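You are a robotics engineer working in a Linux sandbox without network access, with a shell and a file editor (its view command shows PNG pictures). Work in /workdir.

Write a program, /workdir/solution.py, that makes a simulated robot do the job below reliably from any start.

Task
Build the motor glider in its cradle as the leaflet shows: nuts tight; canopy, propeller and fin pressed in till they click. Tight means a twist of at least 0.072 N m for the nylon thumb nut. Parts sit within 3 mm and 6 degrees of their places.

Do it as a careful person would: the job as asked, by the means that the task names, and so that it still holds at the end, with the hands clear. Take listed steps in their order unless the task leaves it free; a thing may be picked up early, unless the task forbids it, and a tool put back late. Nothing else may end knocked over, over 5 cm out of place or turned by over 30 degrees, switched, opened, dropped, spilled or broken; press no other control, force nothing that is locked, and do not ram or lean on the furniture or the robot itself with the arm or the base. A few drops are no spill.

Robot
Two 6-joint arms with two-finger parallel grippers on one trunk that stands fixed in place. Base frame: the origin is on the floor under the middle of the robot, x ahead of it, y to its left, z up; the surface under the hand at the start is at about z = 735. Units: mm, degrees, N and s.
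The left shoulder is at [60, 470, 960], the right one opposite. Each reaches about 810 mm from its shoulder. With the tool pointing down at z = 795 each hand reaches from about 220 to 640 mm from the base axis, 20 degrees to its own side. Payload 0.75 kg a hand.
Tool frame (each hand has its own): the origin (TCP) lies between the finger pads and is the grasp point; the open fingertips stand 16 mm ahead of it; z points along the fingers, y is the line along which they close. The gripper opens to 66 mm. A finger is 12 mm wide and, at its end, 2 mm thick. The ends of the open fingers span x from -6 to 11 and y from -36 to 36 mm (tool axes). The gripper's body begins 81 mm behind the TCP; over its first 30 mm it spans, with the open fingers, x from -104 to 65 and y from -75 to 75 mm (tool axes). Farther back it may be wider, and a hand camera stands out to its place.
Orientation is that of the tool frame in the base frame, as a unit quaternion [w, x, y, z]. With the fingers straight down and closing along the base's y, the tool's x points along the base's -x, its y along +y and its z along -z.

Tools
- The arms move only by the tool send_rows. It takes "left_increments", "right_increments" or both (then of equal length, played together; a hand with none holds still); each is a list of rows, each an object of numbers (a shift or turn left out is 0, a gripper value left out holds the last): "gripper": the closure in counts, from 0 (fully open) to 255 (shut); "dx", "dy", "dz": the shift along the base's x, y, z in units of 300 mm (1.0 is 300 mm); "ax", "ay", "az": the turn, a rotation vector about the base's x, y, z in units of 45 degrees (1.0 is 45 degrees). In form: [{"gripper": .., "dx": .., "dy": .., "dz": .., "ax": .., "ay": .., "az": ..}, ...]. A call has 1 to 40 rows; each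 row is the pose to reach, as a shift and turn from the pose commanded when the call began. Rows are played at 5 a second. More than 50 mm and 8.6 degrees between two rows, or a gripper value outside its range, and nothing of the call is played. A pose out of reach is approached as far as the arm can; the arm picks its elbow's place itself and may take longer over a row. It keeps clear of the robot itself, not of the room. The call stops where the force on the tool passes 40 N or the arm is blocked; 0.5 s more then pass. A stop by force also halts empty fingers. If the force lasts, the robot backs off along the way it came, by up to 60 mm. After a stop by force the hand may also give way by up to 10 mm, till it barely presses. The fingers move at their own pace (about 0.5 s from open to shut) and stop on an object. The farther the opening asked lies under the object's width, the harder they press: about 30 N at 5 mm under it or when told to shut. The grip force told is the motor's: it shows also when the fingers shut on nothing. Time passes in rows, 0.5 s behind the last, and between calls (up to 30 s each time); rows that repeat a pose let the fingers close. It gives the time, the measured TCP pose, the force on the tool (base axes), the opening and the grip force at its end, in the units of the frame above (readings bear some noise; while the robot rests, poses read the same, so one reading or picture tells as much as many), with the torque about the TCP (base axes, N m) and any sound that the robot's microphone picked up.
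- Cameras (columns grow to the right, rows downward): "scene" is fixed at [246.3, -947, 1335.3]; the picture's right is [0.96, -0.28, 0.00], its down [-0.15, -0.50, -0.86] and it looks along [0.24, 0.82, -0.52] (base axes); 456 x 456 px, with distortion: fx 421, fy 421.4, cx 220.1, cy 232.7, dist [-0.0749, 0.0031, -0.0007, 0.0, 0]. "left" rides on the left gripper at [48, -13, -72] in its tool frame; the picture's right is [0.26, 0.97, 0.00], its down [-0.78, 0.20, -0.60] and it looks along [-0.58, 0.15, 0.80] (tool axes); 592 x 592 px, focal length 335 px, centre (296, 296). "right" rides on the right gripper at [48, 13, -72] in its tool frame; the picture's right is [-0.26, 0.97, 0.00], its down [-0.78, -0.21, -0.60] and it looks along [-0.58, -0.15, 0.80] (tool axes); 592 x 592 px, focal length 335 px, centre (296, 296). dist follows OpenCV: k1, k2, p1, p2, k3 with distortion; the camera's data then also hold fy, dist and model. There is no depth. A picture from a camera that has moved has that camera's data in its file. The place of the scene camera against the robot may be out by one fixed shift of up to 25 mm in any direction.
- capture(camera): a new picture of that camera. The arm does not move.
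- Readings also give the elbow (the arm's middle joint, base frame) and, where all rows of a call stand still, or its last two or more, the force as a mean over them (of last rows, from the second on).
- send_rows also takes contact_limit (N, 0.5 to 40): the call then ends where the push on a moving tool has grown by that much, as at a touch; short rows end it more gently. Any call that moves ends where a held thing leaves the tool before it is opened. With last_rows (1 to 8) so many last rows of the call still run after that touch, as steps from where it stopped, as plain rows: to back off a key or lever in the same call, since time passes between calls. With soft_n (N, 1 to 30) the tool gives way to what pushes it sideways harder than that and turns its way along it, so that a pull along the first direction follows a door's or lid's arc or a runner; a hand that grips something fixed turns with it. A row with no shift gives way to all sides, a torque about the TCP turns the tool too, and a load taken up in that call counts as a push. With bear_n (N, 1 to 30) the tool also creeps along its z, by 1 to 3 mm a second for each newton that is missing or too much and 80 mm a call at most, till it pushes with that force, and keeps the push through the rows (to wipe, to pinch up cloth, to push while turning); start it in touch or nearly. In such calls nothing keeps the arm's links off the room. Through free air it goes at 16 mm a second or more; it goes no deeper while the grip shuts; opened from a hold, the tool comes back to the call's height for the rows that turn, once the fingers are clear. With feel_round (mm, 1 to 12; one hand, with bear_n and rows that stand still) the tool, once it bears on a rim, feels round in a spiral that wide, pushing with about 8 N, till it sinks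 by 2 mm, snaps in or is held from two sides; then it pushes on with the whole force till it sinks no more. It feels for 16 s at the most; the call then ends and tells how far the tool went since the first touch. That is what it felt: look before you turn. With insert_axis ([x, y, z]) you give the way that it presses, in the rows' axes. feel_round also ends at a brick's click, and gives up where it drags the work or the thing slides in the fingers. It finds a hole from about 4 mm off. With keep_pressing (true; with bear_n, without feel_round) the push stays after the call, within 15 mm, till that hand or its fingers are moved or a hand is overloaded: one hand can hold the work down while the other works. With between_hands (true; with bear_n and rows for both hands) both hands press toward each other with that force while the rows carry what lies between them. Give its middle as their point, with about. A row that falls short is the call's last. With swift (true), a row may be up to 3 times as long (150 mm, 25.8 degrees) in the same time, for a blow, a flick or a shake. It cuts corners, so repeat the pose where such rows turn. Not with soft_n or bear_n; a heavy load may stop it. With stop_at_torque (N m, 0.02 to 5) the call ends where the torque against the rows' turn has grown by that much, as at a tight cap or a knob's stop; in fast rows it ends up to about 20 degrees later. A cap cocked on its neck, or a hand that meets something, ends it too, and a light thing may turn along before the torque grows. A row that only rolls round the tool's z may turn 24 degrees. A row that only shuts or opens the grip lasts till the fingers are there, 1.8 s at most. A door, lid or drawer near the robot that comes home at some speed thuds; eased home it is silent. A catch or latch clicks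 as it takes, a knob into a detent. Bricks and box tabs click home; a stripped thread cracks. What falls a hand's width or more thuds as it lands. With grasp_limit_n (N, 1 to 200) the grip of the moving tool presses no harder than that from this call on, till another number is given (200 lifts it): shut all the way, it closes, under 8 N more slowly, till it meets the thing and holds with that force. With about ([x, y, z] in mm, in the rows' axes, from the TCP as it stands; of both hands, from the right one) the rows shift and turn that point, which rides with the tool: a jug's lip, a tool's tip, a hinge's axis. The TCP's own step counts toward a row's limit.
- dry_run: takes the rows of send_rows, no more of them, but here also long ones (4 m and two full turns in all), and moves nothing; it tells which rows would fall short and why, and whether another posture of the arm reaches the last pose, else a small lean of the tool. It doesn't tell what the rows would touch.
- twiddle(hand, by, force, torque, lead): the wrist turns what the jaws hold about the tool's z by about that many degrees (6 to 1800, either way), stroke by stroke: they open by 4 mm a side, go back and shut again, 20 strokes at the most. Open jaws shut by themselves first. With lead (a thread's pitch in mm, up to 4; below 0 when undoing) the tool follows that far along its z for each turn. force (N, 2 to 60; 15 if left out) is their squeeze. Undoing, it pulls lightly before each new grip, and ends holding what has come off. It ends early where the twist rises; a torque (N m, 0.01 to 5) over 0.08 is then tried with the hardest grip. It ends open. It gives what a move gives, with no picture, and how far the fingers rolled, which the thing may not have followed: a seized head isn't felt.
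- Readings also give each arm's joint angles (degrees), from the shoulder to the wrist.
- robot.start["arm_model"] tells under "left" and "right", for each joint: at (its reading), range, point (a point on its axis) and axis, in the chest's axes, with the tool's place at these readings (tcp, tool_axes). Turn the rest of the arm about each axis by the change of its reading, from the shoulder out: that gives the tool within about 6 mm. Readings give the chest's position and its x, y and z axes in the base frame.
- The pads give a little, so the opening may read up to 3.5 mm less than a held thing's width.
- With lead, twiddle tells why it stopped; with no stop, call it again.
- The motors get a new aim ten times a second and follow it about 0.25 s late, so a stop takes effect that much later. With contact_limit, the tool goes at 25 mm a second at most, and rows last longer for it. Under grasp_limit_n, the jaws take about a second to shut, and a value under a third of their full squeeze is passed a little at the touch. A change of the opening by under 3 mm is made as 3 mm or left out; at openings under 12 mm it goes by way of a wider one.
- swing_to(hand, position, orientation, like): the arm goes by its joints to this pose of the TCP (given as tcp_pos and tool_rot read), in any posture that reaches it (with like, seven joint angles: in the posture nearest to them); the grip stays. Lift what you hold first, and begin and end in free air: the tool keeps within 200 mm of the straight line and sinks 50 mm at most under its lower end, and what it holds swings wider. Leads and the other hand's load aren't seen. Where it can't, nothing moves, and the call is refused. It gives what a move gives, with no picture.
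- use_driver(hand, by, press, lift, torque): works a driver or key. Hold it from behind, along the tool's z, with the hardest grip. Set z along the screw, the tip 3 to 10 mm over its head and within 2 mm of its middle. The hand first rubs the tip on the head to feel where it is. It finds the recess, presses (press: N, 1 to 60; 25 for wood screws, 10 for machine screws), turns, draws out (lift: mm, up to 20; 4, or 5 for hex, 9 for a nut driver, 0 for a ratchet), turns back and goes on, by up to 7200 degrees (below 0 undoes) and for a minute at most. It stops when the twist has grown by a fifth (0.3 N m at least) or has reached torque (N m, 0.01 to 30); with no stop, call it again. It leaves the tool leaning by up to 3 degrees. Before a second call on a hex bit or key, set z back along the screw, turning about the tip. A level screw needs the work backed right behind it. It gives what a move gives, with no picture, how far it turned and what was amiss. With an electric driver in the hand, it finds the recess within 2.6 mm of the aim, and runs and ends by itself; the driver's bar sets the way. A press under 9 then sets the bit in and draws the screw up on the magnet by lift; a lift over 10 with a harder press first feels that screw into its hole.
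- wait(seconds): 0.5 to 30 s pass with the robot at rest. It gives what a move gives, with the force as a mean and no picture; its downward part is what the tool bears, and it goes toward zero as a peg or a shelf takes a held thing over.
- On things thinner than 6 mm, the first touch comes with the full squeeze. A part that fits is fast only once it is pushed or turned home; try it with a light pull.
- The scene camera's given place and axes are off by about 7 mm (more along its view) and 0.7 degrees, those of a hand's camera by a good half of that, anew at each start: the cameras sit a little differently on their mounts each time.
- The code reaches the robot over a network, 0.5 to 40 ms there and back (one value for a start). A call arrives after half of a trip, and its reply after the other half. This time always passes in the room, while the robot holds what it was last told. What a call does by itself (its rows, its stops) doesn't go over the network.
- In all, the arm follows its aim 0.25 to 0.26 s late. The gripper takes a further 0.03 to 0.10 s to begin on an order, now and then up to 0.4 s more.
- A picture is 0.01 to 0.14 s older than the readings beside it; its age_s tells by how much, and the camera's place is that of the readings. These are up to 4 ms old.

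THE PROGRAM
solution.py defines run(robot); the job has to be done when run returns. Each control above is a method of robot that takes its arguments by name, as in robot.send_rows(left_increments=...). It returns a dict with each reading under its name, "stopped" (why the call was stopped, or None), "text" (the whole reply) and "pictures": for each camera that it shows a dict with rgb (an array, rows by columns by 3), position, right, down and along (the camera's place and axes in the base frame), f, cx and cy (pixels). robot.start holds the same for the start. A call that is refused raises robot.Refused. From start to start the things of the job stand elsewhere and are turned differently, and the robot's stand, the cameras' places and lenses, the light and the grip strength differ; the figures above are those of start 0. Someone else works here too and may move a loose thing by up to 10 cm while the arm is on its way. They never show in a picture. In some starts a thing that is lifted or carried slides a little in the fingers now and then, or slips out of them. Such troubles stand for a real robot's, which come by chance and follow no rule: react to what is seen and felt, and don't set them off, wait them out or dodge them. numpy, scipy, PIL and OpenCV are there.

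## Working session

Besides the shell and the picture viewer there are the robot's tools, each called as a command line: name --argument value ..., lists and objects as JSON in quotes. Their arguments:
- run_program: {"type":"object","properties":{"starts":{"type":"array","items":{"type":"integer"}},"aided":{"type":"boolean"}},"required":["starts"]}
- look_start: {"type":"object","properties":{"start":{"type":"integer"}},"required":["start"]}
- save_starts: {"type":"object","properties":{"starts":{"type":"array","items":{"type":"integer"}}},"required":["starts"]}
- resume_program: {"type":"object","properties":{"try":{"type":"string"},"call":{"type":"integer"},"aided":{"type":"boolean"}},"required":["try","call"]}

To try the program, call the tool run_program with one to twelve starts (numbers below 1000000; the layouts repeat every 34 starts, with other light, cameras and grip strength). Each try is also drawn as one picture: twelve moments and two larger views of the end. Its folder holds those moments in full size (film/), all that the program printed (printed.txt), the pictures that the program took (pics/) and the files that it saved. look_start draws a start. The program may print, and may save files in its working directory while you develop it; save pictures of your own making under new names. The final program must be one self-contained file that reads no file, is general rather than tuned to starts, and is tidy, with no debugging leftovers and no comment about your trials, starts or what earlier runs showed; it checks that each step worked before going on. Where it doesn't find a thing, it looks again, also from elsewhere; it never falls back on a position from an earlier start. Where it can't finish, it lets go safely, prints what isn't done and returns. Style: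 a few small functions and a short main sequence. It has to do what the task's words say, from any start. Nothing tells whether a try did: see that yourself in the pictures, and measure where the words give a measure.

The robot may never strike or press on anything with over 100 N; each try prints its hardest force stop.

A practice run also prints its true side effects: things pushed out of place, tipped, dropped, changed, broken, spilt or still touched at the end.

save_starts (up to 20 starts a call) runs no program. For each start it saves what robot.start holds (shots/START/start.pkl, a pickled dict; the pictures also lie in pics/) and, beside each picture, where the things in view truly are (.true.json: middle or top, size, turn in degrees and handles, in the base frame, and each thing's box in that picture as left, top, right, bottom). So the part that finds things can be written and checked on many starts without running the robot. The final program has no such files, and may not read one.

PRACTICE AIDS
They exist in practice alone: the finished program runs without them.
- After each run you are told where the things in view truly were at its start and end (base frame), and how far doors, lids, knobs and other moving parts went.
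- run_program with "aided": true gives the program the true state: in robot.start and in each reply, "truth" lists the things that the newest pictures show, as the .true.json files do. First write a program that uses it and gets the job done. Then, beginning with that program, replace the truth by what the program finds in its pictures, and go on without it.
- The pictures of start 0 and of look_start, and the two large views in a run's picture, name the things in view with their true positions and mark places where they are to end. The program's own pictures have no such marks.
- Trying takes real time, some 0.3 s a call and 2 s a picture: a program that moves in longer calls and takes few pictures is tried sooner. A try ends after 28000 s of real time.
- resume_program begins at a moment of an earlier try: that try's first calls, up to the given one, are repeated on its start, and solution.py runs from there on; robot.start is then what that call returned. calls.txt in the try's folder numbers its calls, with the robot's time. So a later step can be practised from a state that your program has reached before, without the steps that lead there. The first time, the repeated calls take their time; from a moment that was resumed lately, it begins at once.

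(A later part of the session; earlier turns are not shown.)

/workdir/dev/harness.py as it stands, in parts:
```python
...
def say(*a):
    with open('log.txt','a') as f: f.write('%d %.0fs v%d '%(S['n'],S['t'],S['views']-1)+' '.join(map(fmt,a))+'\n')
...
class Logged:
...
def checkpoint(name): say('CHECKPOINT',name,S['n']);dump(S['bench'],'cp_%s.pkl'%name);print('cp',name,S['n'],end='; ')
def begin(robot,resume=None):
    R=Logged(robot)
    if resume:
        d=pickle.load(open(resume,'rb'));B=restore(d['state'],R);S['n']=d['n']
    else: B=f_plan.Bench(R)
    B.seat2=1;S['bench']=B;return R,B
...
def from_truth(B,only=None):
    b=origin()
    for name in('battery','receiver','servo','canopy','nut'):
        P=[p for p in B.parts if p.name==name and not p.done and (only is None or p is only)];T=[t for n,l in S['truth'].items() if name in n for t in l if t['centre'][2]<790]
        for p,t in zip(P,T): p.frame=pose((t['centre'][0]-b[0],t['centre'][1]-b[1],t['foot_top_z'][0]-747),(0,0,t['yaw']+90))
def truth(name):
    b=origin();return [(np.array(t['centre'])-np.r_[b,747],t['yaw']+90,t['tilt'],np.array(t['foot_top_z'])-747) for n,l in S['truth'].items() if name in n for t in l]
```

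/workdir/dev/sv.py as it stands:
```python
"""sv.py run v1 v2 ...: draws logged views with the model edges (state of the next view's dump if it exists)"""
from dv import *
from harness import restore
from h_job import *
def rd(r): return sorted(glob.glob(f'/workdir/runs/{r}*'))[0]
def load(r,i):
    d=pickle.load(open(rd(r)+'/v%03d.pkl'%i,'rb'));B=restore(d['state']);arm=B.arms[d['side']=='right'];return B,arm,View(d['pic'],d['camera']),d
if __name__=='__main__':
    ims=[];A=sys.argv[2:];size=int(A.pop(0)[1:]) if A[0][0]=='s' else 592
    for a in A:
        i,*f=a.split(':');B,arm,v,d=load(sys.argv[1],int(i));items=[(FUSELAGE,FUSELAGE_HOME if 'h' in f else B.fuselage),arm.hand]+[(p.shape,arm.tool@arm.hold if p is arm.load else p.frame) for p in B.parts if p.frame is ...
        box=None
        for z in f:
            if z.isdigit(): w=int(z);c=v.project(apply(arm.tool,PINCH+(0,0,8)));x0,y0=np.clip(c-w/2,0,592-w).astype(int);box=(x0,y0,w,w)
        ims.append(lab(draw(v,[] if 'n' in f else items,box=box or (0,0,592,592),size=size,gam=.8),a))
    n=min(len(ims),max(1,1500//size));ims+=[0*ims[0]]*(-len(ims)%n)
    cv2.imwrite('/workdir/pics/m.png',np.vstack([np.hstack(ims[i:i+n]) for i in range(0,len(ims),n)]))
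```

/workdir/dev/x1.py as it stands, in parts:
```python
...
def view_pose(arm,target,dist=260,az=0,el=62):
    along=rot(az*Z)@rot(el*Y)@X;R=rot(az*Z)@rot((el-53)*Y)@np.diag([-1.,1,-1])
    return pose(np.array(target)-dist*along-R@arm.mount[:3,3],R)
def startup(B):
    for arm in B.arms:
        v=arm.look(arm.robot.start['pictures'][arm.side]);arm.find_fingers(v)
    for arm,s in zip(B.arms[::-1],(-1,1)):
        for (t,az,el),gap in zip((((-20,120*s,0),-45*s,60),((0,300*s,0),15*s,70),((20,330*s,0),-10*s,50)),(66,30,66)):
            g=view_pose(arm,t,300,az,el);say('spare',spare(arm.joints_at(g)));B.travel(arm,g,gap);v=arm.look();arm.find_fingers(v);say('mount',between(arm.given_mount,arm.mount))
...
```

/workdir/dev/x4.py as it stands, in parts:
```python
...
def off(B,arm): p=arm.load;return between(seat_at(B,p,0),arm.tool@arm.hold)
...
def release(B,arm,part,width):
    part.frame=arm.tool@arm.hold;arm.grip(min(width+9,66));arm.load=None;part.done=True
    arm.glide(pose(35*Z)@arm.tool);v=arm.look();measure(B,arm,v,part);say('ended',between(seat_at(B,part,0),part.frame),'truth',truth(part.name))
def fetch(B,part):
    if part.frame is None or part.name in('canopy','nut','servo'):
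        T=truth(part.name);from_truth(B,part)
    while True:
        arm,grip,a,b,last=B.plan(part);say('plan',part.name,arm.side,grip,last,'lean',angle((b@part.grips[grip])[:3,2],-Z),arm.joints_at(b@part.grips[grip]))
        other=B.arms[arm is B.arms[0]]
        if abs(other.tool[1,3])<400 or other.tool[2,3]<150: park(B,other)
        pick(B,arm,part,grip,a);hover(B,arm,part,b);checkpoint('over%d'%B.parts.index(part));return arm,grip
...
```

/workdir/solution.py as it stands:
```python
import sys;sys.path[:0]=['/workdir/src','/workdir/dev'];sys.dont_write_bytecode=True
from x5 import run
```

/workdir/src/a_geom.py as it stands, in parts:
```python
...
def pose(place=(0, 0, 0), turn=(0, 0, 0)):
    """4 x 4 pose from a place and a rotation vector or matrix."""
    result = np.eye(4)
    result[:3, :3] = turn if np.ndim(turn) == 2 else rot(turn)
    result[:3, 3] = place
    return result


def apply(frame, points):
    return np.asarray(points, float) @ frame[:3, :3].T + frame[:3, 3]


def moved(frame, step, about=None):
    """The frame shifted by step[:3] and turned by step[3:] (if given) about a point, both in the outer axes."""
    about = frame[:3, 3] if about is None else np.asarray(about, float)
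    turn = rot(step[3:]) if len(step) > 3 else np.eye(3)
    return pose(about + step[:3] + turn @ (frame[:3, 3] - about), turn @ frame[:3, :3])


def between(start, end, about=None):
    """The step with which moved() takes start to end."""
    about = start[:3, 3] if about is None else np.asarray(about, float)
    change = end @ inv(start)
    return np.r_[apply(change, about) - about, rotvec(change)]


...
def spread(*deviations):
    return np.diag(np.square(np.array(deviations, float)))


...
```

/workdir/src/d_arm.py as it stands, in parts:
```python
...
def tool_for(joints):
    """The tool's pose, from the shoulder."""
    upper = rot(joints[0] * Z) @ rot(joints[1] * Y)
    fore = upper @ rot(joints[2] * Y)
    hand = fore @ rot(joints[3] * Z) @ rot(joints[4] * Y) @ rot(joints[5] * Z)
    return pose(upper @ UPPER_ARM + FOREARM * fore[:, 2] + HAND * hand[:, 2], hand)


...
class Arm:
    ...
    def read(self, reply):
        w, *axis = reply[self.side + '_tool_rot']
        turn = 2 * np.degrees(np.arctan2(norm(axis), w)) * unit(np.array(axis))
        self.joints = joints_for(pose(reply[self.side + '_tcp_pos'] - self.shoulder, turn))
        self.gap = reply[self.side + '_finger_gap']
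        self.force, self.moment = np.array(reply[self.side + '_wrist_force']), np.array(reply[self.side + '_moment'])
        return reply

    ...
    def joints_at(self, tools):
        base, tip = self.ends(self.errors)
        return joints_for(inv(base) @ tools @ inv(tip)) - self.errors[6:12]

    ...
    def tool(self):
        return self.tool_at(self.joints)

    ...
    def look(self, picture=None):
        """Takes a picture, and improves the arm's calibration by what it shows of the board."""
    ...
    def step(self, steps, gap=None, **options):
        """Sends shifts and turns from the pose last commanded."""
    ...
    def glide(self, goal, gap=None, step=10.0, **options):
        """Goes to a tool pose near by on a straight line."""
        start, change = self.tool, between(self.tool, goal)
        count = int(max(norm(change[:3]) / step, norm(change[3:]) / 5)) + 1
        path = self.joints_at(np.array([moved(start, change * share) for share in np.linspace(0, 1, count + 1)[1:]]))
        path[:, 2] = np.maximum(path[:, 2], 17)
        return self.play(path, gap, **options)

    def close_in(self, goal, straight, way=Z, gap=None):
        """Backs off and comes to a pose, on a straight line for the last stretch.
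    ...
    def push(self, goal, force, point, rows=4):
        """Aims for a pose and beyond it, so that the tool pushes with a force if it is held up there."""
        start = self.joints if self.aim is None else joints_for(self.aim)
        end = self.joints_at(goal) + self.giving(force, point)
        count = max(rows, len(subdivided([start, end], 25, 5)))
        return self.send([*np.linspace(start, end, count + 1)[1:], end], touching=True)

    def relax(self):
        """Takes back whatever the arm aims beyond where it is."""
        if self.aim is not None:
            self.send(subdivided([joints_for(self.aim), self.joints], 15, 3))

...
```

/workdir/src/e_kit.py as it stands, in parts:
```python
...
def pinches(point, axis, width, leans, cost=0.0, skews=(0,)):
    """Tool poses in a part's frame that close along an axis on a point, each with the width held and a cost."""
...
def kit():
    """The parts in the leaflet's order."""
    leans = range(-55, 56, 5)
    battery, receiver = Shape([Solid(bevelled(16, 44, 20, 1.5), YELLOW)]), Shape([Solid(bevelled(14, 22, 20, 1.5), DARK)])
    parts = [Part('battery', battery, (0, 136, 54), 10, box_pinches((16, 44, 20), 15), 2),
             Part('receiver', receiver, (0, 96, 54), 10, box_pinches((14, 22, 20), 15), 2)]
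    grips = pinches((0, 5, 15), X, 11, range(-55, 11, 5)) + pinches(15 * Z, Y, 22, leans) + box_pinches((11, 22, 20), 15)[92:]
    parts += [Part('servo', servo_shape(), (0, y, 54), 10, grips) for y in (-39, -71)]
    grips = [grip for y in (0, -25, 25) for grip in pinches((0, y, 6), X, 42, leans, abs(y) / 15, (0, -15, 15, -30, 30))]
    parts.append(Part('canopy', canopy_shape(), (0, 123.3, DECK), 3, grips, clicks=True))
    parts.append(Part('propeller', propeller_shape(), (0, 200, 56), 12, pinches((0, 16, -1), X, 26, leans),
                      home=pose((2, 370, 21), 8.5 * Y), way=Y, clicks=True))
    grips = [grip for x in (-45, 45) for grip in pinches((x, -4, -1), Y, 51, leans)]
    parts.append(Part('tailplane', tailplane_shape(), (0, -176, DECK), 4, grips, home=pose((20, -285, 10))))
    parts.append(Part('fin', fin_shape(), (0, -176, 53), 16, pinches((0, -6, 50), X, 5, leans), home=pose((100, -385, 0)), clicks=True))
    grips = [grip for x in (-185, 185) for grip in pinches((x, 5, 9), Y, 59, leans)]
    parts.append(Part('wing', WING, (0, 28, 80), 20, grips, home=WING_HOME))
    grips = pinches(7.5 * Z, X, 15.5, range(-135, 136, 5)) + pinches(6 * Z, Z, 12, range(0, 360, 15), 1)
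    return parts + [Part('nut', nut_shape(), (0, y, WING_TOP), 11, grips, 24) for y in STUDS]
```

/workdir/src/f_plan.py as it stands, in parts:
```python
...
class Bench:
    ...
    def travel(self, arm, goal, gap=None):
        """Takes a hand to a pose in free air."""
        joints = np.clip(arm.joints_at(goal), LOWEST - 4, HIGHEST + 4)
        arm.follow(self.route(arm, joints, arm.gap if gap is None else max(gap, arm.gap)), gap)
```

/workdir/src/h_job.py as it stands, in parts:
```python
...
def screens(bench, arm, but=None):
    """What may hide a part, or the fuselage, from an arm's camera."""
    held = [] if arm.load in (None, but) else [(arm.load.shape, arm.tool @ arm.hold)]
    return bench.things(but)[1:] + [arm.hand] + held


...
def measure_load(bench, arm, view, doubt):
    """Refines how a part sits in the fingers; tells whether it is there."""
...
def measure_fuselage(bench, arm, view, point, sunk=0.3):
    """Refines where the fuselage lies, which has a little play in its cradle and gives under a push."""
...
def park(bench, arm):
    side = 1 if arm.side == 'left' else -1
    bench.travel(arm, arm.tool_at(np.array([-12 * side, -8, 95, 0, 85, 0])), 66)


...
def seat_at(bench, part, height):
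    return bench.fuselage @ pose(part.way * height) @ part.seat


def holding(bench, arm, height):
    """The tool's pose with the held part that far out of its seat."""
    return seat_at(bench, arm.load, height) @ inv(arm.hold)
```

```bash
cd /workdir; python - <<'E'
s=open('src/e_kit.py').read()
s=s.replace("""    grips = [grip for x in (-185, 185) for grip in pinches((x, 5, 9), Y, 59, leans)]
""","""    grips = [grip for x, y, z, chord in ((-150, 4.2, 5.5, 62), (-170, 4.7, 7, 60), (-208, 5.6, 9.5, 56))
             for grip in pinches((x, y, z), Y, chord, leans, chord / 10 - 5.6)]
""")
open('src/e_kit.py','w').write(s)
E
cat > dev/x6.py <<'E'
from x4 import *
def pecks(B,arm,part,n=8,inn=3):
    D=part.depth;inn=min(inn,D)
    for k in range(n):
        arm.close_in(holding(B,arm,D+6),5,part.way)
        arm.close_in(holding(B,arm,D-inn-1),inn+6,part.way);m=off(B,arm);say('peck',m,arm.force)
        if k%3==0 or m[:3]@part.way<D-inn+.7:
            v=arm.look();measure_load(B,arm,v,spread(.5,.3,.5,.3,2,.3));measure_fuselage(B,arm,v,seat_at(B,part,D)[:3,3],2);say('now',off(B,arm))
        if m[:3]@part.way<D-inn+.7: return True
def run(robot):
    R,B=begin(robot);startup(B);checkpoint('seen');from_truth(B);k=int(os.getcwd().split('start')[-1])
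    for i in {7:(0,1,4),11:(6,7),2:(5,),12:(8,)}[k]:
        part=B.parts[i];arm,grip=fetch(B,part)
        if i==8: park(B,B.arms[0]);o=B.arms[0];B.travel(o,view_pose(o,(15,40,90),170,-40,55),66);o.look();arm.look();return
        if i==4: return
        if i<4: tilt_in(B,arm,part)
        else: pecks(B,arm,part)
        for F in (1,) if i<4 else (1,3) if i==6 else (1,3,6,10,15):
            r=arm.push(holding(B,arm,0),-F*part.way,seat_at(B,part,0)[:3,3]);say('push',F,off(B,arm),arm.force)
        arm.relax();v=arm.look();measure_load(B,arm,v,spread(1,.3,1,.5,2,.5));measure_fuselage(B,arm,v,seat_at(B,part,0)[:3,3]);say('seated',off(B,arm))
        release(B,arm,part,part.widths[grip])
def tilt_in(B,arm,part):
    D=part.depth;mouth=seat_at(B,part,D)[:3,3];at=lambda h:holding(B,arm,D+h)
    s=np.array([-1,-1]);corner=mouth+(*(s*{'battery':(8,22),'receiver':(7,11),'servo':(5.5,11)}[part.name]),0);tl=lambda T,k,d:moved(T,np.r_[-d*s,0,-4*s[1]*k,6*s[0]*k,0],corner)
    arm.close_in(tl(at(6),1,1.8),5);arm.close_in(tl(at(6),1,1.8),5);arm.close_in(tl(at(-5),1,1.8),10);say('touch',between(tl(at(0),1,1.8),arm.tool,corner),arm.force)
    arm.aim=tool_for(arm.joints_at(tl(at(-5),1,1.8)));arm.push(tl(at(-5),1,-1),np.r_[.7*s,-.5],corner,8);say('drag',between(tl(at(0),1,0),arm.tool,corner),arm.force)
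E
sed -i 's/from x[0-9]* import/from x6 import/' solution.py; timeout 500 python dev/sim.py 0 1 7 8 11 25 | sed 's/ bat.*tai/ tai/'
```

```text
0 [455 -70] tai:Ry0/0 fin:Rx0/0 nut:Rx4/4 nut:Rx9/9 win:Ry19/19
1 [505 -70] tai:Ry0/0 fin:Rx0/0 nut:? nut:? win:Ry19/19
7 [505 -20] tai:Ry0/0 fin:Rx0/0 nut:Lx14/14 nut:FAIL(3s) win:Ry19/19
8 [555  80] tai:Ry4/4 fin:FAIL nut:Lx19/19 nut:Rx50/50 win:Ly25/25
11 [555 -20] tai:Ry0/0 fin:Rx9/9 nut:Lx25/25 nut:Rx29/29 win:Ry19/19
25 [555  30] tai:Ry4/4 fin:Rx19/19 nut:Lx19/19 nut:Rx40/39 win:Ry19/19
```

run_program --starts '[7,11,2,12]' --aided true

```text
start 7: the program ran to its end; ended at 156 s after 83 calls; force stops 0; side effects: gl canopy is still touched; picture: runs/022_start7/film.png
truly, at the start (base frame, mm): slim battery middle [469.0, 41.0, 757.0], turned -103.0 degrees; glider receiver middle [564.0, 410.0, 757.0], turned 140.0 degrees; tail servo middle [399.0, -322.0, 760.0], turned 123.0 degrees; tail servo middle [420.0, -411.0, 760.0], turned -13.0 degrees; glider wing middle [390.0, -20.0, 769.0], turned 0.0 degrees; glider tailplane middle [525.0, -304.0, 759.0], turned -90.0 degrees; glider canopy middle [571.0, 259.0, 759.0], turned -141.0 degrees; nylon thumb nut middle [662.0, 352.0, 753.0], turned 113.0 degrees; nylon thumb nut middle [593.0, -69.0, 753.0], turned -76.0 degrees; glider fin middle [605.0, -408.0, 789.0], turned -90.0 degrees; glider propeller middle [507.0, 361.0, 768.0], turned -180.0 degrees; glider fuselage middle [520.0, -24.0, 815.0], turned -90.0 degrees; blue project board middle [505.0, -20.0, 771.0], turned -90.0 degrees
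truly, at the end (base frame, mm): slim battery middle [521.0, 122.0, 811.0], turned -91.0 degrees; tail servo middle [399.0, -322.0, 760.0], turned 123.0 degrees; tail servo middle [420.0, -411.0, 760.0], turned -13.0 degrees; glider wing middle [390.0, -20.0, 769.0], turned 0.0 degrees; glider tailplane middle [525.0, -305.0, 759.0], turned -90.0 degrees; glider canopy middle [517.0, 104.0, 833.0], turned -90.0 degrees; nylon thumb nut middle [662.0, 352.0, 753.0], turned 113.0 degrees; nylon thumb nut middle [593.0, -69.0, 753.0], turned -76.0 degrees; glider fin middle [605.0, -408.0, 789.0], turned -90.0 degrees; glider propeller middle [507.0, 360.0, 768.0], turned -180.0 degrees; glider fuselage middle [520.0, -17.0, 815.0], turned -90.0 degrees; blue project board middle [505.0, -20.0, 771.0], turned -90.0 degrees; glider leaflet middle [964.0, 5.0, 868.0], turned -88.0 degrees
cp seen 12; cp over0 28; cp over1 55; cp over4 83;

start 11: the program crashed; ended at 32 s after 20 calls; force stops 0; side effects: gl tail is still touched; picture: runs/022_start11/film.png
truly, at the start (base frame, mm): slim battery middle [466.0, 348.0, 757.0], turned 122.0 degrees; glider receiver middle [643.0, 236.0, 757.0], turned 51.0 degrees; tail servo middle [459.0, -469.0, 760.0], turned -128.0 degrees; tail servo middle [438.0, -335.0, 760.0], turned -105.0 degrees; glider wing middle [440.0, -20.0, 769.0], turned 0.0 degrees; glider tailplane middle [575.0, -304.0, 759.0], turned -90.0 degrees; glider canopy middle [749.0, 373.0, 759.0], turned -164.0 degrees; nylon thumb nut middle [656.0, 285.0, 753.0], turned 54.0 degrees; nylon thumb nut middle [725.0, -430.0, 753.0], turned 57.0 degrees; glider fin middle [655.0, -408.0, 789.0], turned -90.0 degrees;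 glider propeller middle [557.0, 361.0, 768.0], turned -180.0 degrees; glider fuselage middle [570.0, -24.0, 815.0], turned -90.0 degrees; blue project board middle [555.0, -20.0, 771.0], turned -90.0 degrees
truly, at the end (base frame, mm): slim battery middle [466.0, 348.0, 757.0], turned 122.0 degrees; glider receiver middle [643.0, 236.0, 757.0], turned 51.0 degrees; tail servo middle [459.0, -469.0, 760.0], turned -128.0 degrees; tail servo middle [438.0, -335.0, 760.0], turned -105.0 degrees; glider wing middle [440.0, -20.0, 769.0], turned 0.0 degrees; glider tailplane middle [578.0, -307.0, 760.0], turned -94.0 degrees; glider canopy middle [749.0, 373.0, 759.0], turned -164.0 degrees; nylon thumb nut middle [656.0, 285.0, 753.0], turned 54.0 degrees; nylon thumb nut middle [725.0, -430.0, 753.0], turned 57.0 degrees; glider fin middle [655.0, -408.0, 789.0], turned -90.0 degrees; glider propeller middle [557.0, 361.0, 768.0], turned -180.0 degrees; blue project board middle [555.0, -20.0, 771.0], turned -90.0 degrees; glider fuselage middle [570.0, -24.0, 815.0], turned -90.0 degrees; racing drone middle [508.0, 781.0, 963.0], turned -2.0 degrees
cp seen 12; Traceback (most recent call last):
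  File "<frozen runpy>", line 203, in _run_module_as_main
  File "<frozen runpy>", line 88, in _run_code
  File "/workdir/dev/x6.py", line 13, in run
    part=B.parts[i];arm,grip=fetch(B,part)
                             ~~~~~^^^^^^^^
  File "/workdir/dev/x4.py", line 24, in fetch
    pick(B,arm,part,grip,a);hover(B,arm,part,b);checkpoint('over%d'%B.parts.index(part));return arm,grip
    ~~~~^^^^^^^^^^^^^^^^^^^
  File "/workdir/src/h_job.py", line 71, in pick
    raise Trouble(f'the {part.name} was missed')
a_geom.Trouble: the tailplane was missed

start 2: the program ran to its end; ended at 67 s after 41 calls; force stops 0; side effects: none; picture: runs/022_start2/film.png
truly, at the start (base frame, mm): slim battery middle [465.0, 162.0, 757.0], turned -52.0 degrees; glider receiver middle [597.0, 331.0, 757.0], turned -3.0 degrees; tail servo middle [318.0, -300.0, 760.0], turned 7.0 degrees; tail servo middle [492.0, -206.0, 760.0], turned 156.0 degrees; glider wing middle [390.0, -70.0, 769.0], turned 0.0 degrees; glider tailplane middle [525.0, -354.0, 759.0], turned -90.0 degrees; glider canopy middle [571.0, 193.0, 759.0], turned 167.0 degrees; nylon thumb nut middle [553.0, 369.0, 753.0], turned 5.0 degrees; nylon thumb nut middle [576.0, -409.0, 753.0], turned 80.0 degrees; glider fin middle [605.0, -458.0, 789.0], turned -90.0 degrees; glider propeller middle [507.0, 311.0, 768.0], turned -180.0 degrees; glider fuselage middle [520.0, -74.0, 815.0], turned -90.0 degrees; blue project board middle [505.0, -70.0, 771.0], turned -90.0 degrees
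truly, at the end (base frame, mm): slim battery middle [452.0, 123.0, 757.0], turned -52.0 degrees; glider receiver middle [583.0, 293.0, 757.0], turned -3.0 degrees; tail servo middle [307.0, -339.0, 760.0], turned 7.0 degrees; tail servo middle [481.0, -244.0, 760.0], turned 156.0 degrees; glider wing middle [378.0, -109.0, 769.0], turned 0.0 degrees; glider tailplane middle [515.0, -393.0, 759.0], turned -90.0 degrees; glider canopy middle [558.0, 155.0, 759.0], turned 167.0 degrees; nylon thumb nut middle [539.0, 331.0, 753.0], turned 5.0 degrees; nylon thumb nut middle [566.0, -447.0, 753.0], turned 80.0 degrees; glider fin middle [595.0, -496.0, 789.0], turned -90.0 degrees; glider propeller middle [508.0, 101.0, 803.0], turned 180.0 degrees; glider fuselage middle [508.0, -113.0, 815.0], turned -90.0 degrees; blue project board middle [493.0, -109.0, 771.0], turned -90.0 degrees
cp seen 12; cp over5 28;

start 12: the program crashed; ended at 36 s after 20 calls; force stops 0; side effects: gl wing is still touched; picture: runs/022_start12/film.png
truly, at the start (base frame, mm): slim battery middle [570.0, 227.0, 757.0], turned 99.0 degrees; glider receiver middle [644.0, 411.0, 757.0], turned -14.0 degrees; tail servo middle [519.0, -136.0, 760.0], turned -105.0 degrees; tail servo middle [473.0, -438.0, 760.0], turned -106.0 degrees; glider wing middle [440.0, -20.0, 769.0], turned 0.0 degrees; glider tailplane middle [575.0, -304.0, 759.0], turned -90.0 degrees; glider canopy middle [651.0, 158.0, 759.0], turned 92.0 degrees; nylon thumb nut middle [703.0, 398.0, 753.0], turned 34.0 degrees; glider fin middle [655.0, -408.0, 789.0], turned -90.0 degrees; glider propeller middle [557.0, 361.0, 768.0], turned -180.0 degrees; glider fuselage middle [570.0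, -24.0, 815.0], turned -90.0 degrees; blue project board middle [555.0, -20.0, 771.0], turned -90.0 degrees
truly, at the end (base frame, mm): slim battery middle [570.0, 227.0, 757.0], turned 99.0 degrees; glider receiver middle [644.0, 411.0, 757.0], turned -14.0 degrees; tail servo middle [519.0, -136.0, 760.0], turned -105.0 degrees; glider wing middle [435.0, -24.0, 793.0], turned 4.0 degrees; glider tailplane middle [575.0, -305.0, 759.0], turned -90.0 degrees; glider canopy middle [651.0, 158.0, 759.0], turned 92.0 degrees; nylon thumb nut middle [703.0, 398.0, 753.0], turned 34.0 degrees; glider fin middle [655.0, -408.0, 789.0], turned -90.0 degrees; glider propeller middle [557.0, 361.0, 768.0], turned -180.0 degrees; blue project board middle [555.0, -20.0, 771.0], turned -90.0 degrees; glider fuselage middle [570.0, -24.0, 815.0], turned -90.0 degrees; carbon arm middle [299.0, 684.0, 952.0], turned 3.0 degrees; racing drone middle [508.0, 781.0, 963.0], turned -2.0 degrees
cp seen 12; Traceback (most recent call last):
  File "<frozen runpy>", line 203, in _run_module_as_main
  File "<frozen runpy>", line 88, in _run_code
  File "/workdir/dev/x6.py", line 13, in run
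    part=B.parts[i];arm,grip=fetch(B,part)
                             ~~~~~^^^^^^^^
  File "/workdir/dev/x4.py", line 24, in fetch
    pick(B,arm,part,grip,a);hover(B,arm,part,b);checkpoint('over%d'%B.parts.index(part));return arm,grip
    ~~~~^^^^^^^^^^^^^^^^^^^
  File "/workdir/src/h_job.py", line 71, in pick
    raise Trouble(f'the {part.name} was missed')
a_geom.Trouble: the wing was missed
```

```bash
cd /workdir; cat > dev/lg <<'E'
#!/bin/bash
# usage: lg RUNPREFIX_start [from-line] ; prints the log without look lines
d=$(ls -d /workdir/runs/$1* | tail -1); grep -v ' look . new' $d/log.txt | grep -v -E ' (spare|mount) ' | cut -d' ' -f1,3- | sed 's/array//g; s/np.float64//g' | tail -n ${2:-200} | cut -c1-${W:-150}
E
for s in 2 11 12; do echo == $s; dev/lg 022_start$s; done; echo; dev/lg 022_start7 | grep -E "touch|drag|push|seated|ended"
```

```text
== 2
0 v0 look r no grid
2 v1 look r no grid
12 v7 CHECKPOINT seen 12
12 v7 plan propeller left 23 True lean 0.00 [ -34.28 50.69 55.64 -2.2 73.35 -124.68]
15 v8 measure propeller 136 162 [-0.03 0.13 -0.01 -0.09 -0.03 0.39]
17 v9 measure propeller 155 190 [ 0.02 -0.44 0.07 0.04 -0.03 -0.66]
18 v9 at grip [ 3.76 -1.35 3.7 -0.39 -0.61 0.54] [ 0.5 -0.4 1.5]
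19 v9 at grip [-0.97 0.41 -1.78 -0.07 0.14 -0.55] [-1.2 0.2 0.8]
20 v9 at grip [ 1.06 -0.59 0.9 0.08 -0.12 0.26] [ 0.2 -0.2 0.6]
21 v9 gripped 24.50 26.00 [ 1.48 -0.92 0.4 0.01 -0.21 0.43] [1.5 1.1 5.2]
22 v10 measure propeller 175 219 [ 0.1 -0.03 0.08 -0.05 0.04 0.29]
25 v11 load propeller 142 222 [-0.16 0.02 -0.02 0.13 1.08 -0.32]
25 v11 fuselage 72 75 [ 0.08 0.14 0.06 0. -0.08 0.06]
26 v11 hover [ 3.29 3.79 1.14 -0.39 -0.09 0.41]
27 v12 load propeller 157 222 [-0.06 -0.01 0.07 0.12 0.44 -0.07]
27 v12 fuselage 77 86 [ 0.27 -0.16 0.03 0. -0.04 0.1 ]
28 v12 hover [ 1.71 0.9 1.3 0.08 -0.03 -0.16]
28 v12 CHECKPOINT over5 28
30 v12 peck [0.36 9.32 0.31 0.08 0.1 0.03] [-3.8 3. -0.1]
31 v13 load propeller 139 219 [-0.16 0.02 0.12 0.17 0.66 -0.15]
31 v13 fuselage 102 120 [-0.37 -1.06 0.76 0.22 0.06 0.06]
31 v13 now [-0.33 10.08 -0.12 -0.67 -0.19 0.12]
32 v13 push 1 [ 2.72 1.92 -0.39 0.11 0.19 0.13] [-3.9 5.7 1. ]
33 v13 push 3 [ 2.9 1.61 -0.57 0.44 0.17 0.3 ] [-7.6 10.5 3.3]
34 v13 push 6 [ 2.9 1.45 -0.5 0.6 0.01 0.14] [-3.5 13.7 5.8]
35 v13 !!  {'heard': 'snap'}
35 v13 push 10 [ 3.13 -4.03 -0.16 0.51 -1.2 -0.56] [ 0. 16.1 5.8]
36 v13 push 15 [-12.95 -39.34 0.84 -1.6 -2.65 -3.21] [ 3.5 12. 1.7]
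38 v14 load propeller 88 120 [ 0.08 -0.27 0.22 0.43 1.63 -1.51]
38 v14 fuselage 15 229 [ 0.44 -0.53 0.01 -0. -0.02 0.02]
38 v14 seated [-11.48 -39.15 0.98 -2.94 -3.06 -1.51]
41 v15 measure propeller 90 113 [ 0.03 0.38 -0.01 0.03 -0.01 -0.15]
41 v15 ended [-11.48 -38.78 0.97 -2.91 -3.06 -1.66] truth [(([ 13., 211., 56.]), 270.0, 90, ([43., 69.]))]
== 11
12 v7 CHECKPOINT seen 12
12 v7 plan tailplane right 22 True lean 0.00 [29.47 47.15 61.24 0.23 73.07 32.68]
15 v8 measure tailplane 299 299 [-0.02 0.26 0.17 -0.04 0.12 -0.07]
17 v9 measure tailplane 341 341 [ 0.13 -0.07 -0.08 0.03 -0.03 0.03]
18 v9 at grip [ 2.03 -0.82 2.97 0.06 -0.26 0.18] [-1. 0. 0.7]
19 v9 at grip [-1.22 0.01 0.35 -0.04 -0.02 -0.17] [-2. -0.8 0.2]
20 v9 gripped 31.90 51.00 [-0.71 0.04 -0.75 0.19 -0.03 -0.05] [-0.6 -0.3 0.1]
== 12
0 v0 look r no grid
12 v7 CHECKPOINT seen 12
12 v7 plan wing right 115 True lean 0.00 [ 58.89 52.9 47.08 -0.98 79.92 -120.12]
15 v8 measure wing 119 129 [-0.13 -0.59 -0.01 0.07 0. 0.01]
17 v9 measure wing 121 138 [ 0.13 0.46 0.01 -0.02 0.01 0.02]
18 v9 at grip [ 3.57 1.8 1.77 0.16 -0.26 0.07] [-1.5 -1.3 1. ]
19 v9 at grip [ 0.01 0.32 0.45 0.08 -0.02 0.07] [-1.2 -0.2 1.9]
20 v9 gripped 0.00 56.00 [ 0.3 -0.22 0.02 -0.09 -0.02 0.07] [-1.7 -0.5 1.6]

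31 v12 touch [ 1.24 0.4 -3.1 0.1 -0.16 0.12] [-0.9 1.7 1.9]
32 v12 drag [ 0.19 -2.22 -4.04 -0.12 -0.48 -0.16] [2. 0.6 1.1]
33 v12 push 1 [ 0.44 -1.31 0.79 -0.22 -0.75 0.3 ] [0.1 0.1 1.2]
35 v13 seated [ 0.2 0.56 1.12 -0.15 -0.22 0.08]
38 v14 ended [ 1.23 0.24 1.01 -0.09 -0.22 -0.41] truth [(([ 14., 136., 64.]), 0.0, 0, ([54., 74.]))]
58 v19 touch [ 2.74 -0.6 -0.82 -0.19 -0.56 0.08] [0.8 0.8 0.9]
59 v19 drag [ 0.16 -2.96 -2.53 -0.18 -0.23 -0.09] [1.7 0.7 2.9]
60 v19 push 1 [-0.05 -4.11 5.56 -0.23 -0.41 0.41] [-3.1 2.5 4.5]
62 v20 seated [ 0.25 -2.56 5.24 -0.08 -0.23 0.19]
65 v21 ended [ 0.25 -2.56 5.24 -0.08 -0.23 0.19] truth [(([ 15., 100., 68.]), 180.0, 48, ([53., 83.]))]
```

```bash
cd /workdir; python - <<'E'
import cv2,glob,numpy as np
ims=[]
for s in (11,12):
    f=sorted(glob.glob(f'runs/022_start{s}/film/*'));print(f[-3:],len(f))
    im=cv2.imread(f[-1]);print(im.shape);ims.append(cv2.resize(im,(int(im.shape[1]*500/im.shape[0]),500)))
cv2.imwrite('pics/m.png',np.hstack(ims))
E
dev/lg 022_start7 | sed -n 22,50p
```

```text
['runs/022_start11/film/09_27s.png', 'runs/022_start11/film/10_32s.png', 'runs/022_start11/film/11_32s.png'] 12
(400, 640, 3)
['runs/022_start12/film/09_36s.png', 'runs/022_start12/film/10_36s.png', 'runs/022_start12/film/11_36s.png'] 12
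(400, 640, 3)
38 v14 measure battery 58 61 [ 1.02 -0.33 -0.11 0.06 0. -0.5 ]
38 v14 ended [ 1.23 0.24 1.01 -0.09 -0.22 -0.41] truth [(([ 14., 136., 64.]), 0.0, 0, ([54., 74.]))]
38 v14 plan receiver left 26 True lean 10.02 [ -37.08 58.6 38.83 -7.64 79.43 -123.64]
43 v15 measure receiver 31 44 [-0.14 0.35 -0.03 0.02 0.06 -0.29]
45 v16 measure receiver 43 62 [ 0.05 -0.11 -0.04 0.02 0.05 -0.22]
46 v16 at grip [ 1.42 -2.18 -0.55 0.08 -0.08 0.45] [-0.8 -0.5 0.7]
47 v16 at grip [-0.5 -0.07 -0.16 -0.17 0.27 -0.08] [-2. -0.2 1.3]
48 v16 gripped 12.90 14.00 [ 0.67 -0.06 -0.18 -0.05 -0.03 -0.06] [-0.2 0.4 1.2]
49 v17 measure receiver 37 46 [ 1.28 0.15 -0. 0.02 -0.04 0.47]
52 v18 load receiver 29 46 [-0.09 0.03 0.26 0.02 -0.07 -0. ]
52 v18 fuselage 104 116 [ 0.16 -1.01 0.3 0.01 0.11 0.07]
53 v18 hover [ 3.66 1.64 2.18 -0.34 -0.69 0.36]
54 v19 load receiver 26 46 [-0. 0.01 -0.01 0.03 0.07 -0.02]
54 v19 fuselage 94 107 [-0.26 -0.74 0.01 -0.02 0.1 -0. ]
55 v19 hover [ 1.1 -1.4 -0.81 0.18 -0.06 -0.12]
55 v19 CHECKPOINT over1 55
58 v19 touch [ 2.74 -0.6 -0.82 -0.19 -0.56 0.08] [0.8 0.8 0.9]
59 v19 drag [ 0.16 -2.96 -2.53 -0.18 -0.23 -0.09] [1.7 0.7 2.9]
60 v19 push 1 [-0.05 -4.11 5.56 -0.23 -0.41 0.41] [-3.1 2.5 4.5]
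62 v20 load receiver 22 24 [ 0.04 0.01 -0.18 0. -0.06 -0.01]
62 v20 fuselage 58 108 [ 1.32 -0.12 -0.15 -0.01 0. -0.24]
62 v20 seated [ 0.25 -2.56 5.24 -0.08 -0.23 0.19]
65 v21 measure receiver 17 36 [1.72 0.26 0. 0. 0. 6.82]
65 v21 ended [ 0.25 -2.56 5.24 -0.08 -0.23 0.19] truth [(([ 15., 100., 68.]), 180.0, 48, ([53., 83.]))]
65 v21 plan canopy left 100 True lean 5.02 [-37.05 59.51 36.15 -3.97 84.64 55.62]
69 v22 measure canopy 141 159 [ 0.32 -0.35 0.12 -0.06 0.15 0.15]
71 v23 measure canopy 176 201 [-0.1 -0.15 -0.12 0.05 0.12 -0.02]
72 v23 at grip [ 3.65 -1.3 2.06 -0.02 -0.56 0.36] [0. 0.7 0.4]
73 v23 at grip [-1.58 1.02 -1.28 0.16 0.32 -0.25] [-2.2 -0.7 0.3]
```

View /workdir/pics/m.png

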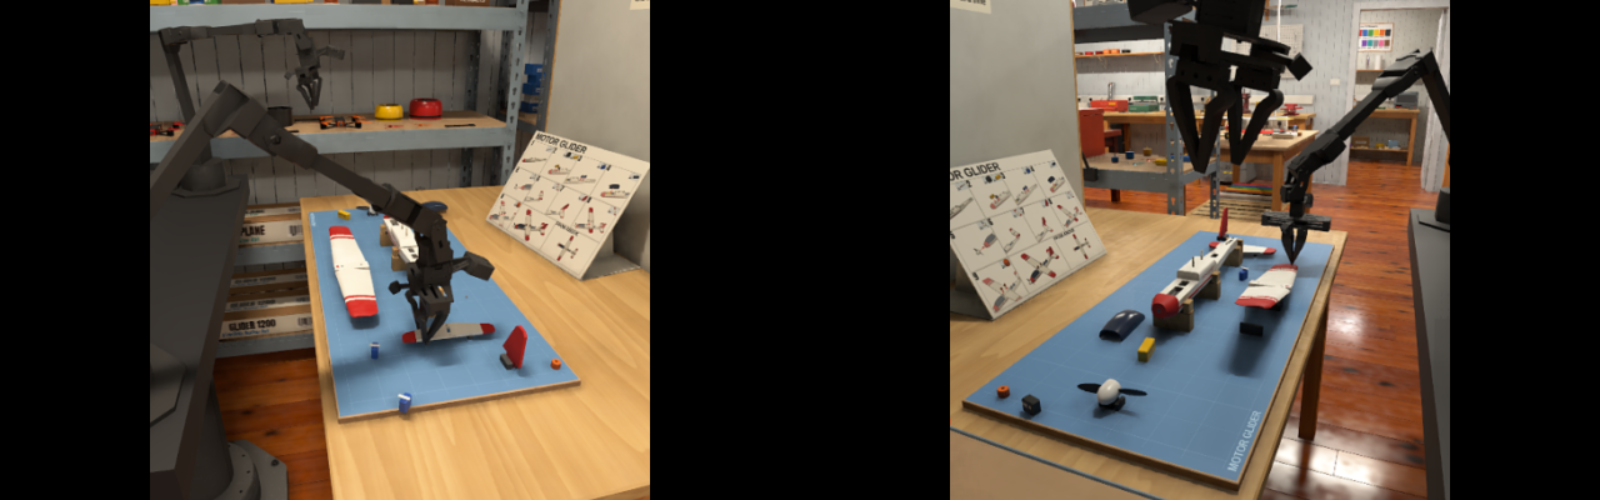

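```bash
cd /workdir; python - <<'E'
s=open('dev/harness.py').read()
s=s.replace("def begin(robot,resume=None):\n    R=Logged(robot)\n","def begin(robot,resume=None,n=None):\n    R=Logged(robot)\n")
s=s.replace("S['n']=d['n']\n","S['n']=n or d['n']\n        for a in B.arms:\n            if a.side+'_tcp_pos' in robot.start: a.read(robot.start)\n")
s+="def start_no(): return int(os.getcwd().split('start')[-1])\n"
open('dev/harness.py','w').write(s)
E
cat > dev/x7.py <<'E'
from x6 import *
def run(robot):
    k=start_no();R,B=begin(robot,'/workdir/runs/022_start%d/v009.pkl'%k,19);arm=B.arms[1];part=B.parts[{11:6,12:8}[k]];w={11:51,12:56}[k]
    arm.look()
    for F in (3,8,15):
        arm.grip(0,grasp_limit_n=F);r=arm.step([np.zeros(6)]*4);say('grip',F,arm.gap,r['right_grip_force'],arm.force)
        v=arm.look();f,_,a,e=v.fit(part.shape,part.frame,spread(4,4,4,4,2,4),screens(B,arm,part),(12,6,3,2),apply(arm.tool,PINCH));say('fit',a,e,between(part.frame,f,apply(arm.tool,PINCH)),truth(part.name))
        if F==8:
            arm.load,arm.hold=part,inv(arm.tool)@f;arm.glide(pose(25*Z)@arm.tool);v=arm.look();measure_load(B,arm,v,spread(2,2,2,3,5,3));part.frame=arm.tool@arm.hold;say(arm.gap,truth(part.name));arm.load=None
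E
sed -i 's/from x[0-9]* import/from x7 import/' solution.py
```

```text
(no output)
```

resume_program --try "022_start11" --call 19 --aided true

```text
start 11: the program ran to its end; ended at 42 s after 12 calls; force stops 0; side effects: gl tail is still touched; picture: runs/023_start11/film.png
truly, at the start (base frame, mm): slim battery middle [466.0, 348.0, 757.0], turned 122.0 degrees; glider receiver middle [643.0, 236.0, 757.0], turned 51.0 degrees; tail servo middle [459.0, -469.0, 760.0], turned -128.0 degrees; tail servo middle [438.0, -335.0, 760.0], turned -105.0 degrees; glider wing middle [440.0, -20.0, 769.0], turned 0.0 degrees; glider tailplane middle [575.0, -304.0, 759.0], turned -90.0 degrees; glider canopy middle [749.0, 373.0, 759.0], turned -164.0 degrees; nylon thumb nut middle [656.0, 285.0, 753.0], turned 54.0 degrees; nylon thumb nut middle [725.0, -430.0, 753.0], turned 57.0 degrees; glider fin middle [655.0, -408.0, 789.0], turned -90.0 degrees; glider propeller middle [557.0, 361.0, 768.0], turned -180.0 degrees; glider fuselage middle [570.0, -24.0, 815.0], turned -90.0 degrees; blue project board middle [555.0, -20.0, 771.0], turned -90.0 degrees
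truly, at the end (base frame, mm): slim battery middle [466.0, 348.0, 757.0], turned 122.0 degrees; glider receiver middle [643.0, 236.0, 757.0], turned 51.0 degrees; tail servo middle [459.0, -469.0, 760.0], turned -128.0 degrees; tail servo middle [438.0, -335.0, 760.0], turned -105.0 degrees; glider wing middle [440.0, -20.0, 769.0], turned 0.0 degrees; glider tailplane middle [574.0, -309.0, 776.0], turned -92.0 degrees; glider canopy middle [749.0, 373.0, 759.0], turned -164.0 degrees; nylon thumb nut middle [656.0, 285.0, 753.0], turned 54.0 degrees; nylon thumb nut middle [725.0, -430.0, 753.0], turned 57.0 degrees; glider fin middle [655.0, -408.0, 789.0], turned -90.0 degrees; glider propeller middle [557.0, 361.0, 768.0], turned -180.0 degrees; blue project board middle [555.0, -20.0, 771.0], turned -90.0 degrees; glider fuselage middle [570.0, -24.0, 815.0], turned -90.0 degrees; racing drone middle [508.0, 781.0, 963.0], turned -2.0 degrees; drone prop middle [696.0, 709.0, 953.0], turned -7.0 degrees
```

resume_program --try "022_start12" --call 19 --aided true

```text
start 12: the program ran to its end; ended at 47 s after 12 calls; force stops 0; side effects: gl wing is still touched; picture: runs/024_start12/film.png
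truly, at the start (base frame, mm): slim battery middle [570.0, 227.0, 757.0], turned 99.0 degrees; glider receiver middle [644.0, 411.0, 757.0], turned -14.0 degrees; tail servo middle [519.0, -136.0, 760.0], turned -105.0 degrees; tail servo middle [473.0, -438.0, 760.0], turned -106.0 degrees; glider wing middle [440.0, -20.0, 769.0], turned 0.0 degrees; glider tailplane middle [575.0, -304.0, 759.0], turned -90.0 degrees; glider canopy middle [651.0, 158.0, 759.0], turned 92.0 degrees; nylon thumb nut middle [703.0, 398.0, 753.0], turned 34.0 degrees; glider fin middle [655.0, -408.0, 789.0], turned -90.0 degrees; glider propeller middle [557.0, 361.0, 768.0], turned -180.0 degrees; glider fuselage middle [570.0, -24.0, 815.0], turned -90.0 degrees; blue project board middle [555.0, -20.0, 771.0], turned -90.0 degrees
truly, at the end (base frame, mm): slim battery middle [570.0, 227.0, 757.0], turned 99.0 degrees; glider receiver middle [644.0, 411.0, 757.0], turned -14.0 degrees; tail servo middle [519.0, -136.0, 760.0], turned -105.0 degrees; glider wing middle [435.0, -21.0, 770.0], turned 3.0 degrees; glider tailplane middle [575.0, -304.0, 759.0], turned -90.0 degrees; glider canopy middle [651.0, 158.0, 759.0], turned 92.0 degrees; nylon thumb nut middle [703.0, 398.0, 753.0], turned 34.0 degrees; glider fin middle [655.0, -408.0, 789.0], turned -90.0 degrees; glider propeller middle [557.0, 361.0, 768.0], turned -180.0 degrees; blue project board middle [555.0, -20.0, 771.0], turned -90.0 degrees; glider fuselage middle [570.0, -23.0, 815.0], turned -90.0 degrees; carbon arm middle [299.0, 684.0, 952.0], turned 3.0 degrees; racing drone middle [508.0, 781.0, 963.0], turned -2.0 degrees; drone prop middle [696.0, 709.0, 953.0], turned -7.0 degrees
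```

```bash
cd /workdir; dev/lg 023; dev/lg 024; python dev/sv.py 023 s370 0 1 2 3; cp pics/m.png pics/a.png;  python dev/sv.py 024 s370 0 1 2 3; python -c "
import cv2,numpy as np;cv2.imwrite('pics/m.png',np.vstack([cv2.imread('pics/a.png'),cv2.imread('pics/m.png')]))"
```

```text
22 v0 grip 3 44.80 1.90 [1.1 0.7 1.7]
23 v1 fit 206 318 [ 1.02 2.38 -0.16 1.56 0. -0.62] [(([ 21., -285., 12.]), -1.0, 0, ([10., 15.]))]
25 v1 grip 8 38.60 7.00 [0.9 0.5 3.1]
26 v2 fit 188 305 [ 1.24 5.12 0.11 1.64 0.04 -0.71] [(([ 22., -286., 12.]), -1.0, 0, ([10., 15.]))]
28 v3 load tailplane 183 306 [-0.13 0.38 0.03 -0.02 -0.89 0.28]
28 v3 37.80 [(([ 18., -288., 28.]), -2.0, 0, ([25., 32.]))]
30 v3 grip 15 33.30 13.00 [ 1. 1.4 -1.1]
31 v4 fit 175 305 [ 1.12 1.32 0.14 -2.38 -0.36 -1.39] [(([ 19., -289., 29.]), -2.0, 0, ([26., 32.]))]
22 v0 grip 3 0.00 25.50 [-1.3 -1.1 -0.1]
23 v1 fit 26 77 [ 0.65 -0.04 0.2 0.03 -0.01 -0.12] [(([-122., -3., 48.]), 94.0, 12, ([-12., 107.]))]
25 v1 grip 8 0.00 25.60 [-0.2 -0.4 0.6]
26 v2 fit 26 77 [ 0.84 -0.05 0.26 -0.01 -0.01 0.02] [(([-122., -3., 47.]), 94.0, 12, ([-12., 107.]))]
28 v3 load wing 27 79 [-0.02 0.75 -0.23 0.13 -1.59 -1.89]
28 v3 0.00 [(([-120., -1., 23.]), 93.0, 1, ([10., 36.]))]
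30 v3 grip 15 0.00 26.10 [ 0. 0.2 -0.7]
31 v4 fit 27 79 [ 0.89 -0.02 0.26 -0.66 0.04 2.27] [(([-120., -1., 23.]), 93.0, 1, ([10., 35.]))]
```

View /workdir/pics/m.png

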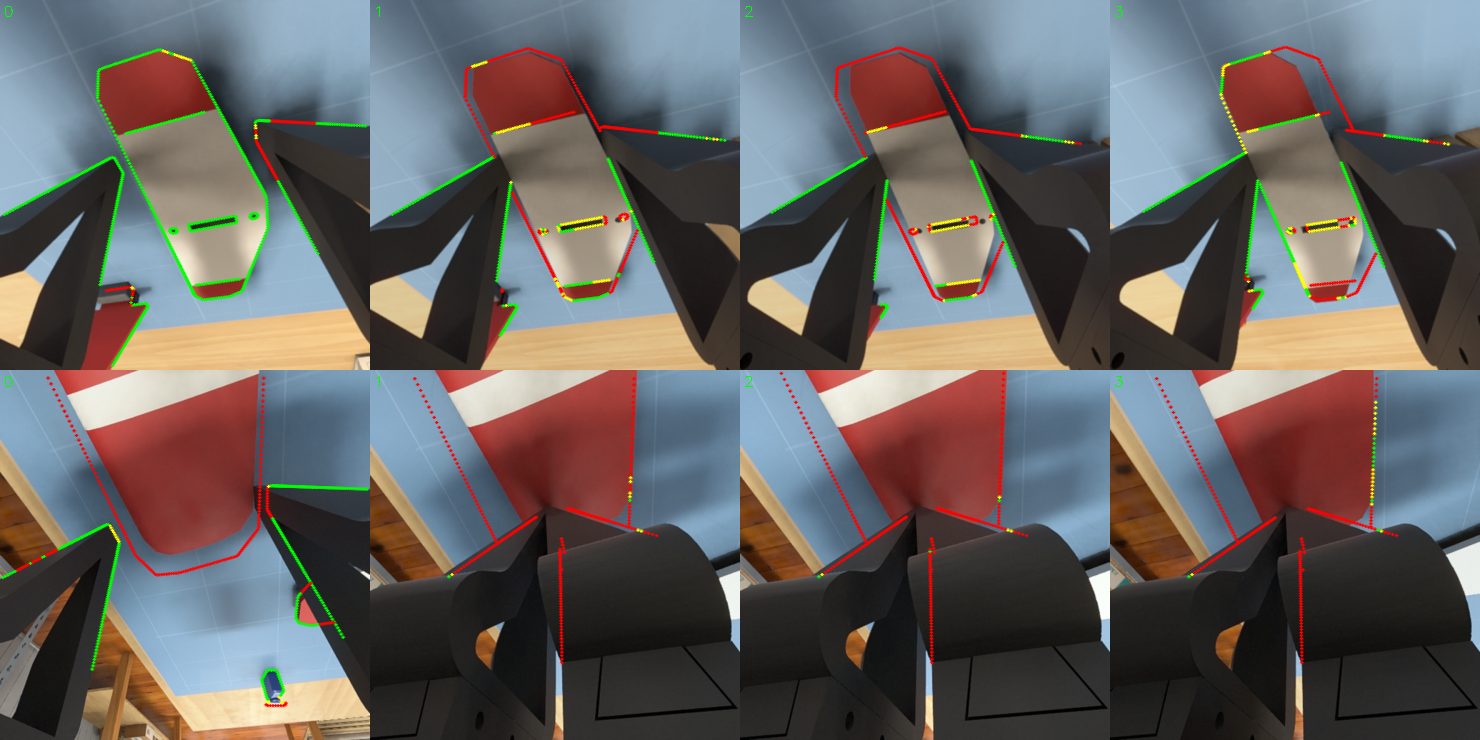

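```bash
cd /workdir; cat > dev/x7.py <<'E'
from x6 import *
def go(arm,goal,rise,n=2):
    for _ in range(n): arm.close_in(pose((rise+3)*Z)@goal,rise)
    arm.close_in(goal,rise)
def run(robot):
    R,B=begin(robot);startup(B);checkpoint('seen');park(B,B.arms[0]);arm=B.arms[1];p=B.parts[8]
    def see(wide=0):
        v=arm.look();f,_,a,e=v.fit(p.shape,p.frame,spread(4,2,wide+.1,wide+.1,wide+.1,2),screens(B,arm,p),(16,8,4,2));say('fit',a,e,between(WING_HOME,f));p.frame=f;return v
    for x,s in ((-208,1),(-208,-1),(-160,1),(-160,-1),(-90,-1),(-90,1)):
        t=(-x-16)/202.7;edge=40.1-7.3*t if s>0 else -38.2+17.2*t;z=1.7+13.4*t-4
        g=lambda d:p.frame@pose((x,edge+s*d,z),rot(90*s*Z)@np.diag([-1.,1,-1]))@pose((-9.2,0,-14.6))
        B.travel(arm,pose(35*Z)@g(14),0);see();arm.close_in(g(14),12);arm.glide(g(-4),step=3);see()
        q=apply(inv(p.frame)@arm.tool,(9.2,0,14.3));say('==',x,s,'visual edge',edge,'probe',q,z);arm.glide(g(10));arm.glide(pose(30*Z)@arm.tool)
    G=pinches((0,-31,3.5),X,32,[0])[0][0];G=min((G,G@pose(turn=180*Z)),key=lambda G:abs(arm.joints_at(p.frame@G)[5]))
    B.travel(arm,pose(40*Z)@p.frame@G,44);see();go(arm,p.frame@G,10);say('at',between(p.frame@G,arm.tool),arm.force);see(3)
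    arm.grip(0,grasp_limit_n=4);arm.step([np.zeros(6)]*4);say('gap',arm.gap);see(3);arm.glide(pose(20*Z)@arm.tool);arm.look();say(arm.gap,truth('wing'))
E
```

```text
(no output)
```

run_program --starts '[6]' --aided true

```text
start 6: the program ran to its end; ended at 129 s after 72 calls; force stops 0; side effects: gl wing is still touched; picture: runs/025_start6/film.png
truly, at the start (base frame, mm): slim battery middle [423.0, 212.0, 757.0], turned -67.0 degrees; glider receiver middle [529.0, 69.0, 757.0], turned -49.0 degrees; tail servo middle [407.0, -199.0, 760.0], turned -68.0 degrees; tail servo middle [312.0, -448.0, 760.0], turned 48.0 degrees; glider wing middle [340.0, -70.0, 769.0], turned 0.0 degrees; glider tailplane middle [475.0, -354.0, 759.0], turned -90.0 degrees; glider canopy middle [519.0, 189.0, 759.0], turned 94.0 degrees; nylon thumb nut middle [557.0, 301.0, 753.0], turned -88.0 degrees; glider fin middle [555.0, -458.0, 789.0], turned -90.0 degrees; glider propeller middle [457.0, 311.0, 768.0], turned -180.0 degrees; glider fuselage middle [470.0, -74.0, 815.0], turned -90.0 degrees; blue project board middle [455.0, -70.0, 771.0], turned -90.0 degrees
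truly, at the end (base frame, mm): slim battery middle [423.0, 212.0, 757.0], turned -67.0 degrees; glider receiver middle [529.0, 69.0, 757.0], turned -49.0 degrees; tail servo middle [407.0, -199.0, 760.0], turned -68.0 degrees; tail servo middle [312.0, -448.0, 760.0], turned 48.0 degrees; glider wing middle [343.0, -72.0, 786.0], turned 2.0 degrees; glider tailplane middle [475.0, -354.0, 759.0], turned -90.0 degrees; glider canopy middle [519.0, 189.0, 759.0], turned 93.0 degrees; nylon thumb nut middle [557.0, 301.0, 753.0], turned -88.0 degrees; nylon thumb nut middle [518.0, -25.0, 753.0], turned -137.0 degrees; glider fin middle [555.0, -458.0, 789.0], turned -90.0 degrees; glider propeller middle [457.0, 311.0, 768.0], turned -180.0 degrees; blue project board middle [455.0, -70.0, 771.0], turned -90.0 degrees; glider fuselage middle [470.0, -73.0, 815.0], turned -90.0 degrees; racing drone middle [408.0, 731.0, 963.0], turned -2.0 degrees
cp seen 12;
```

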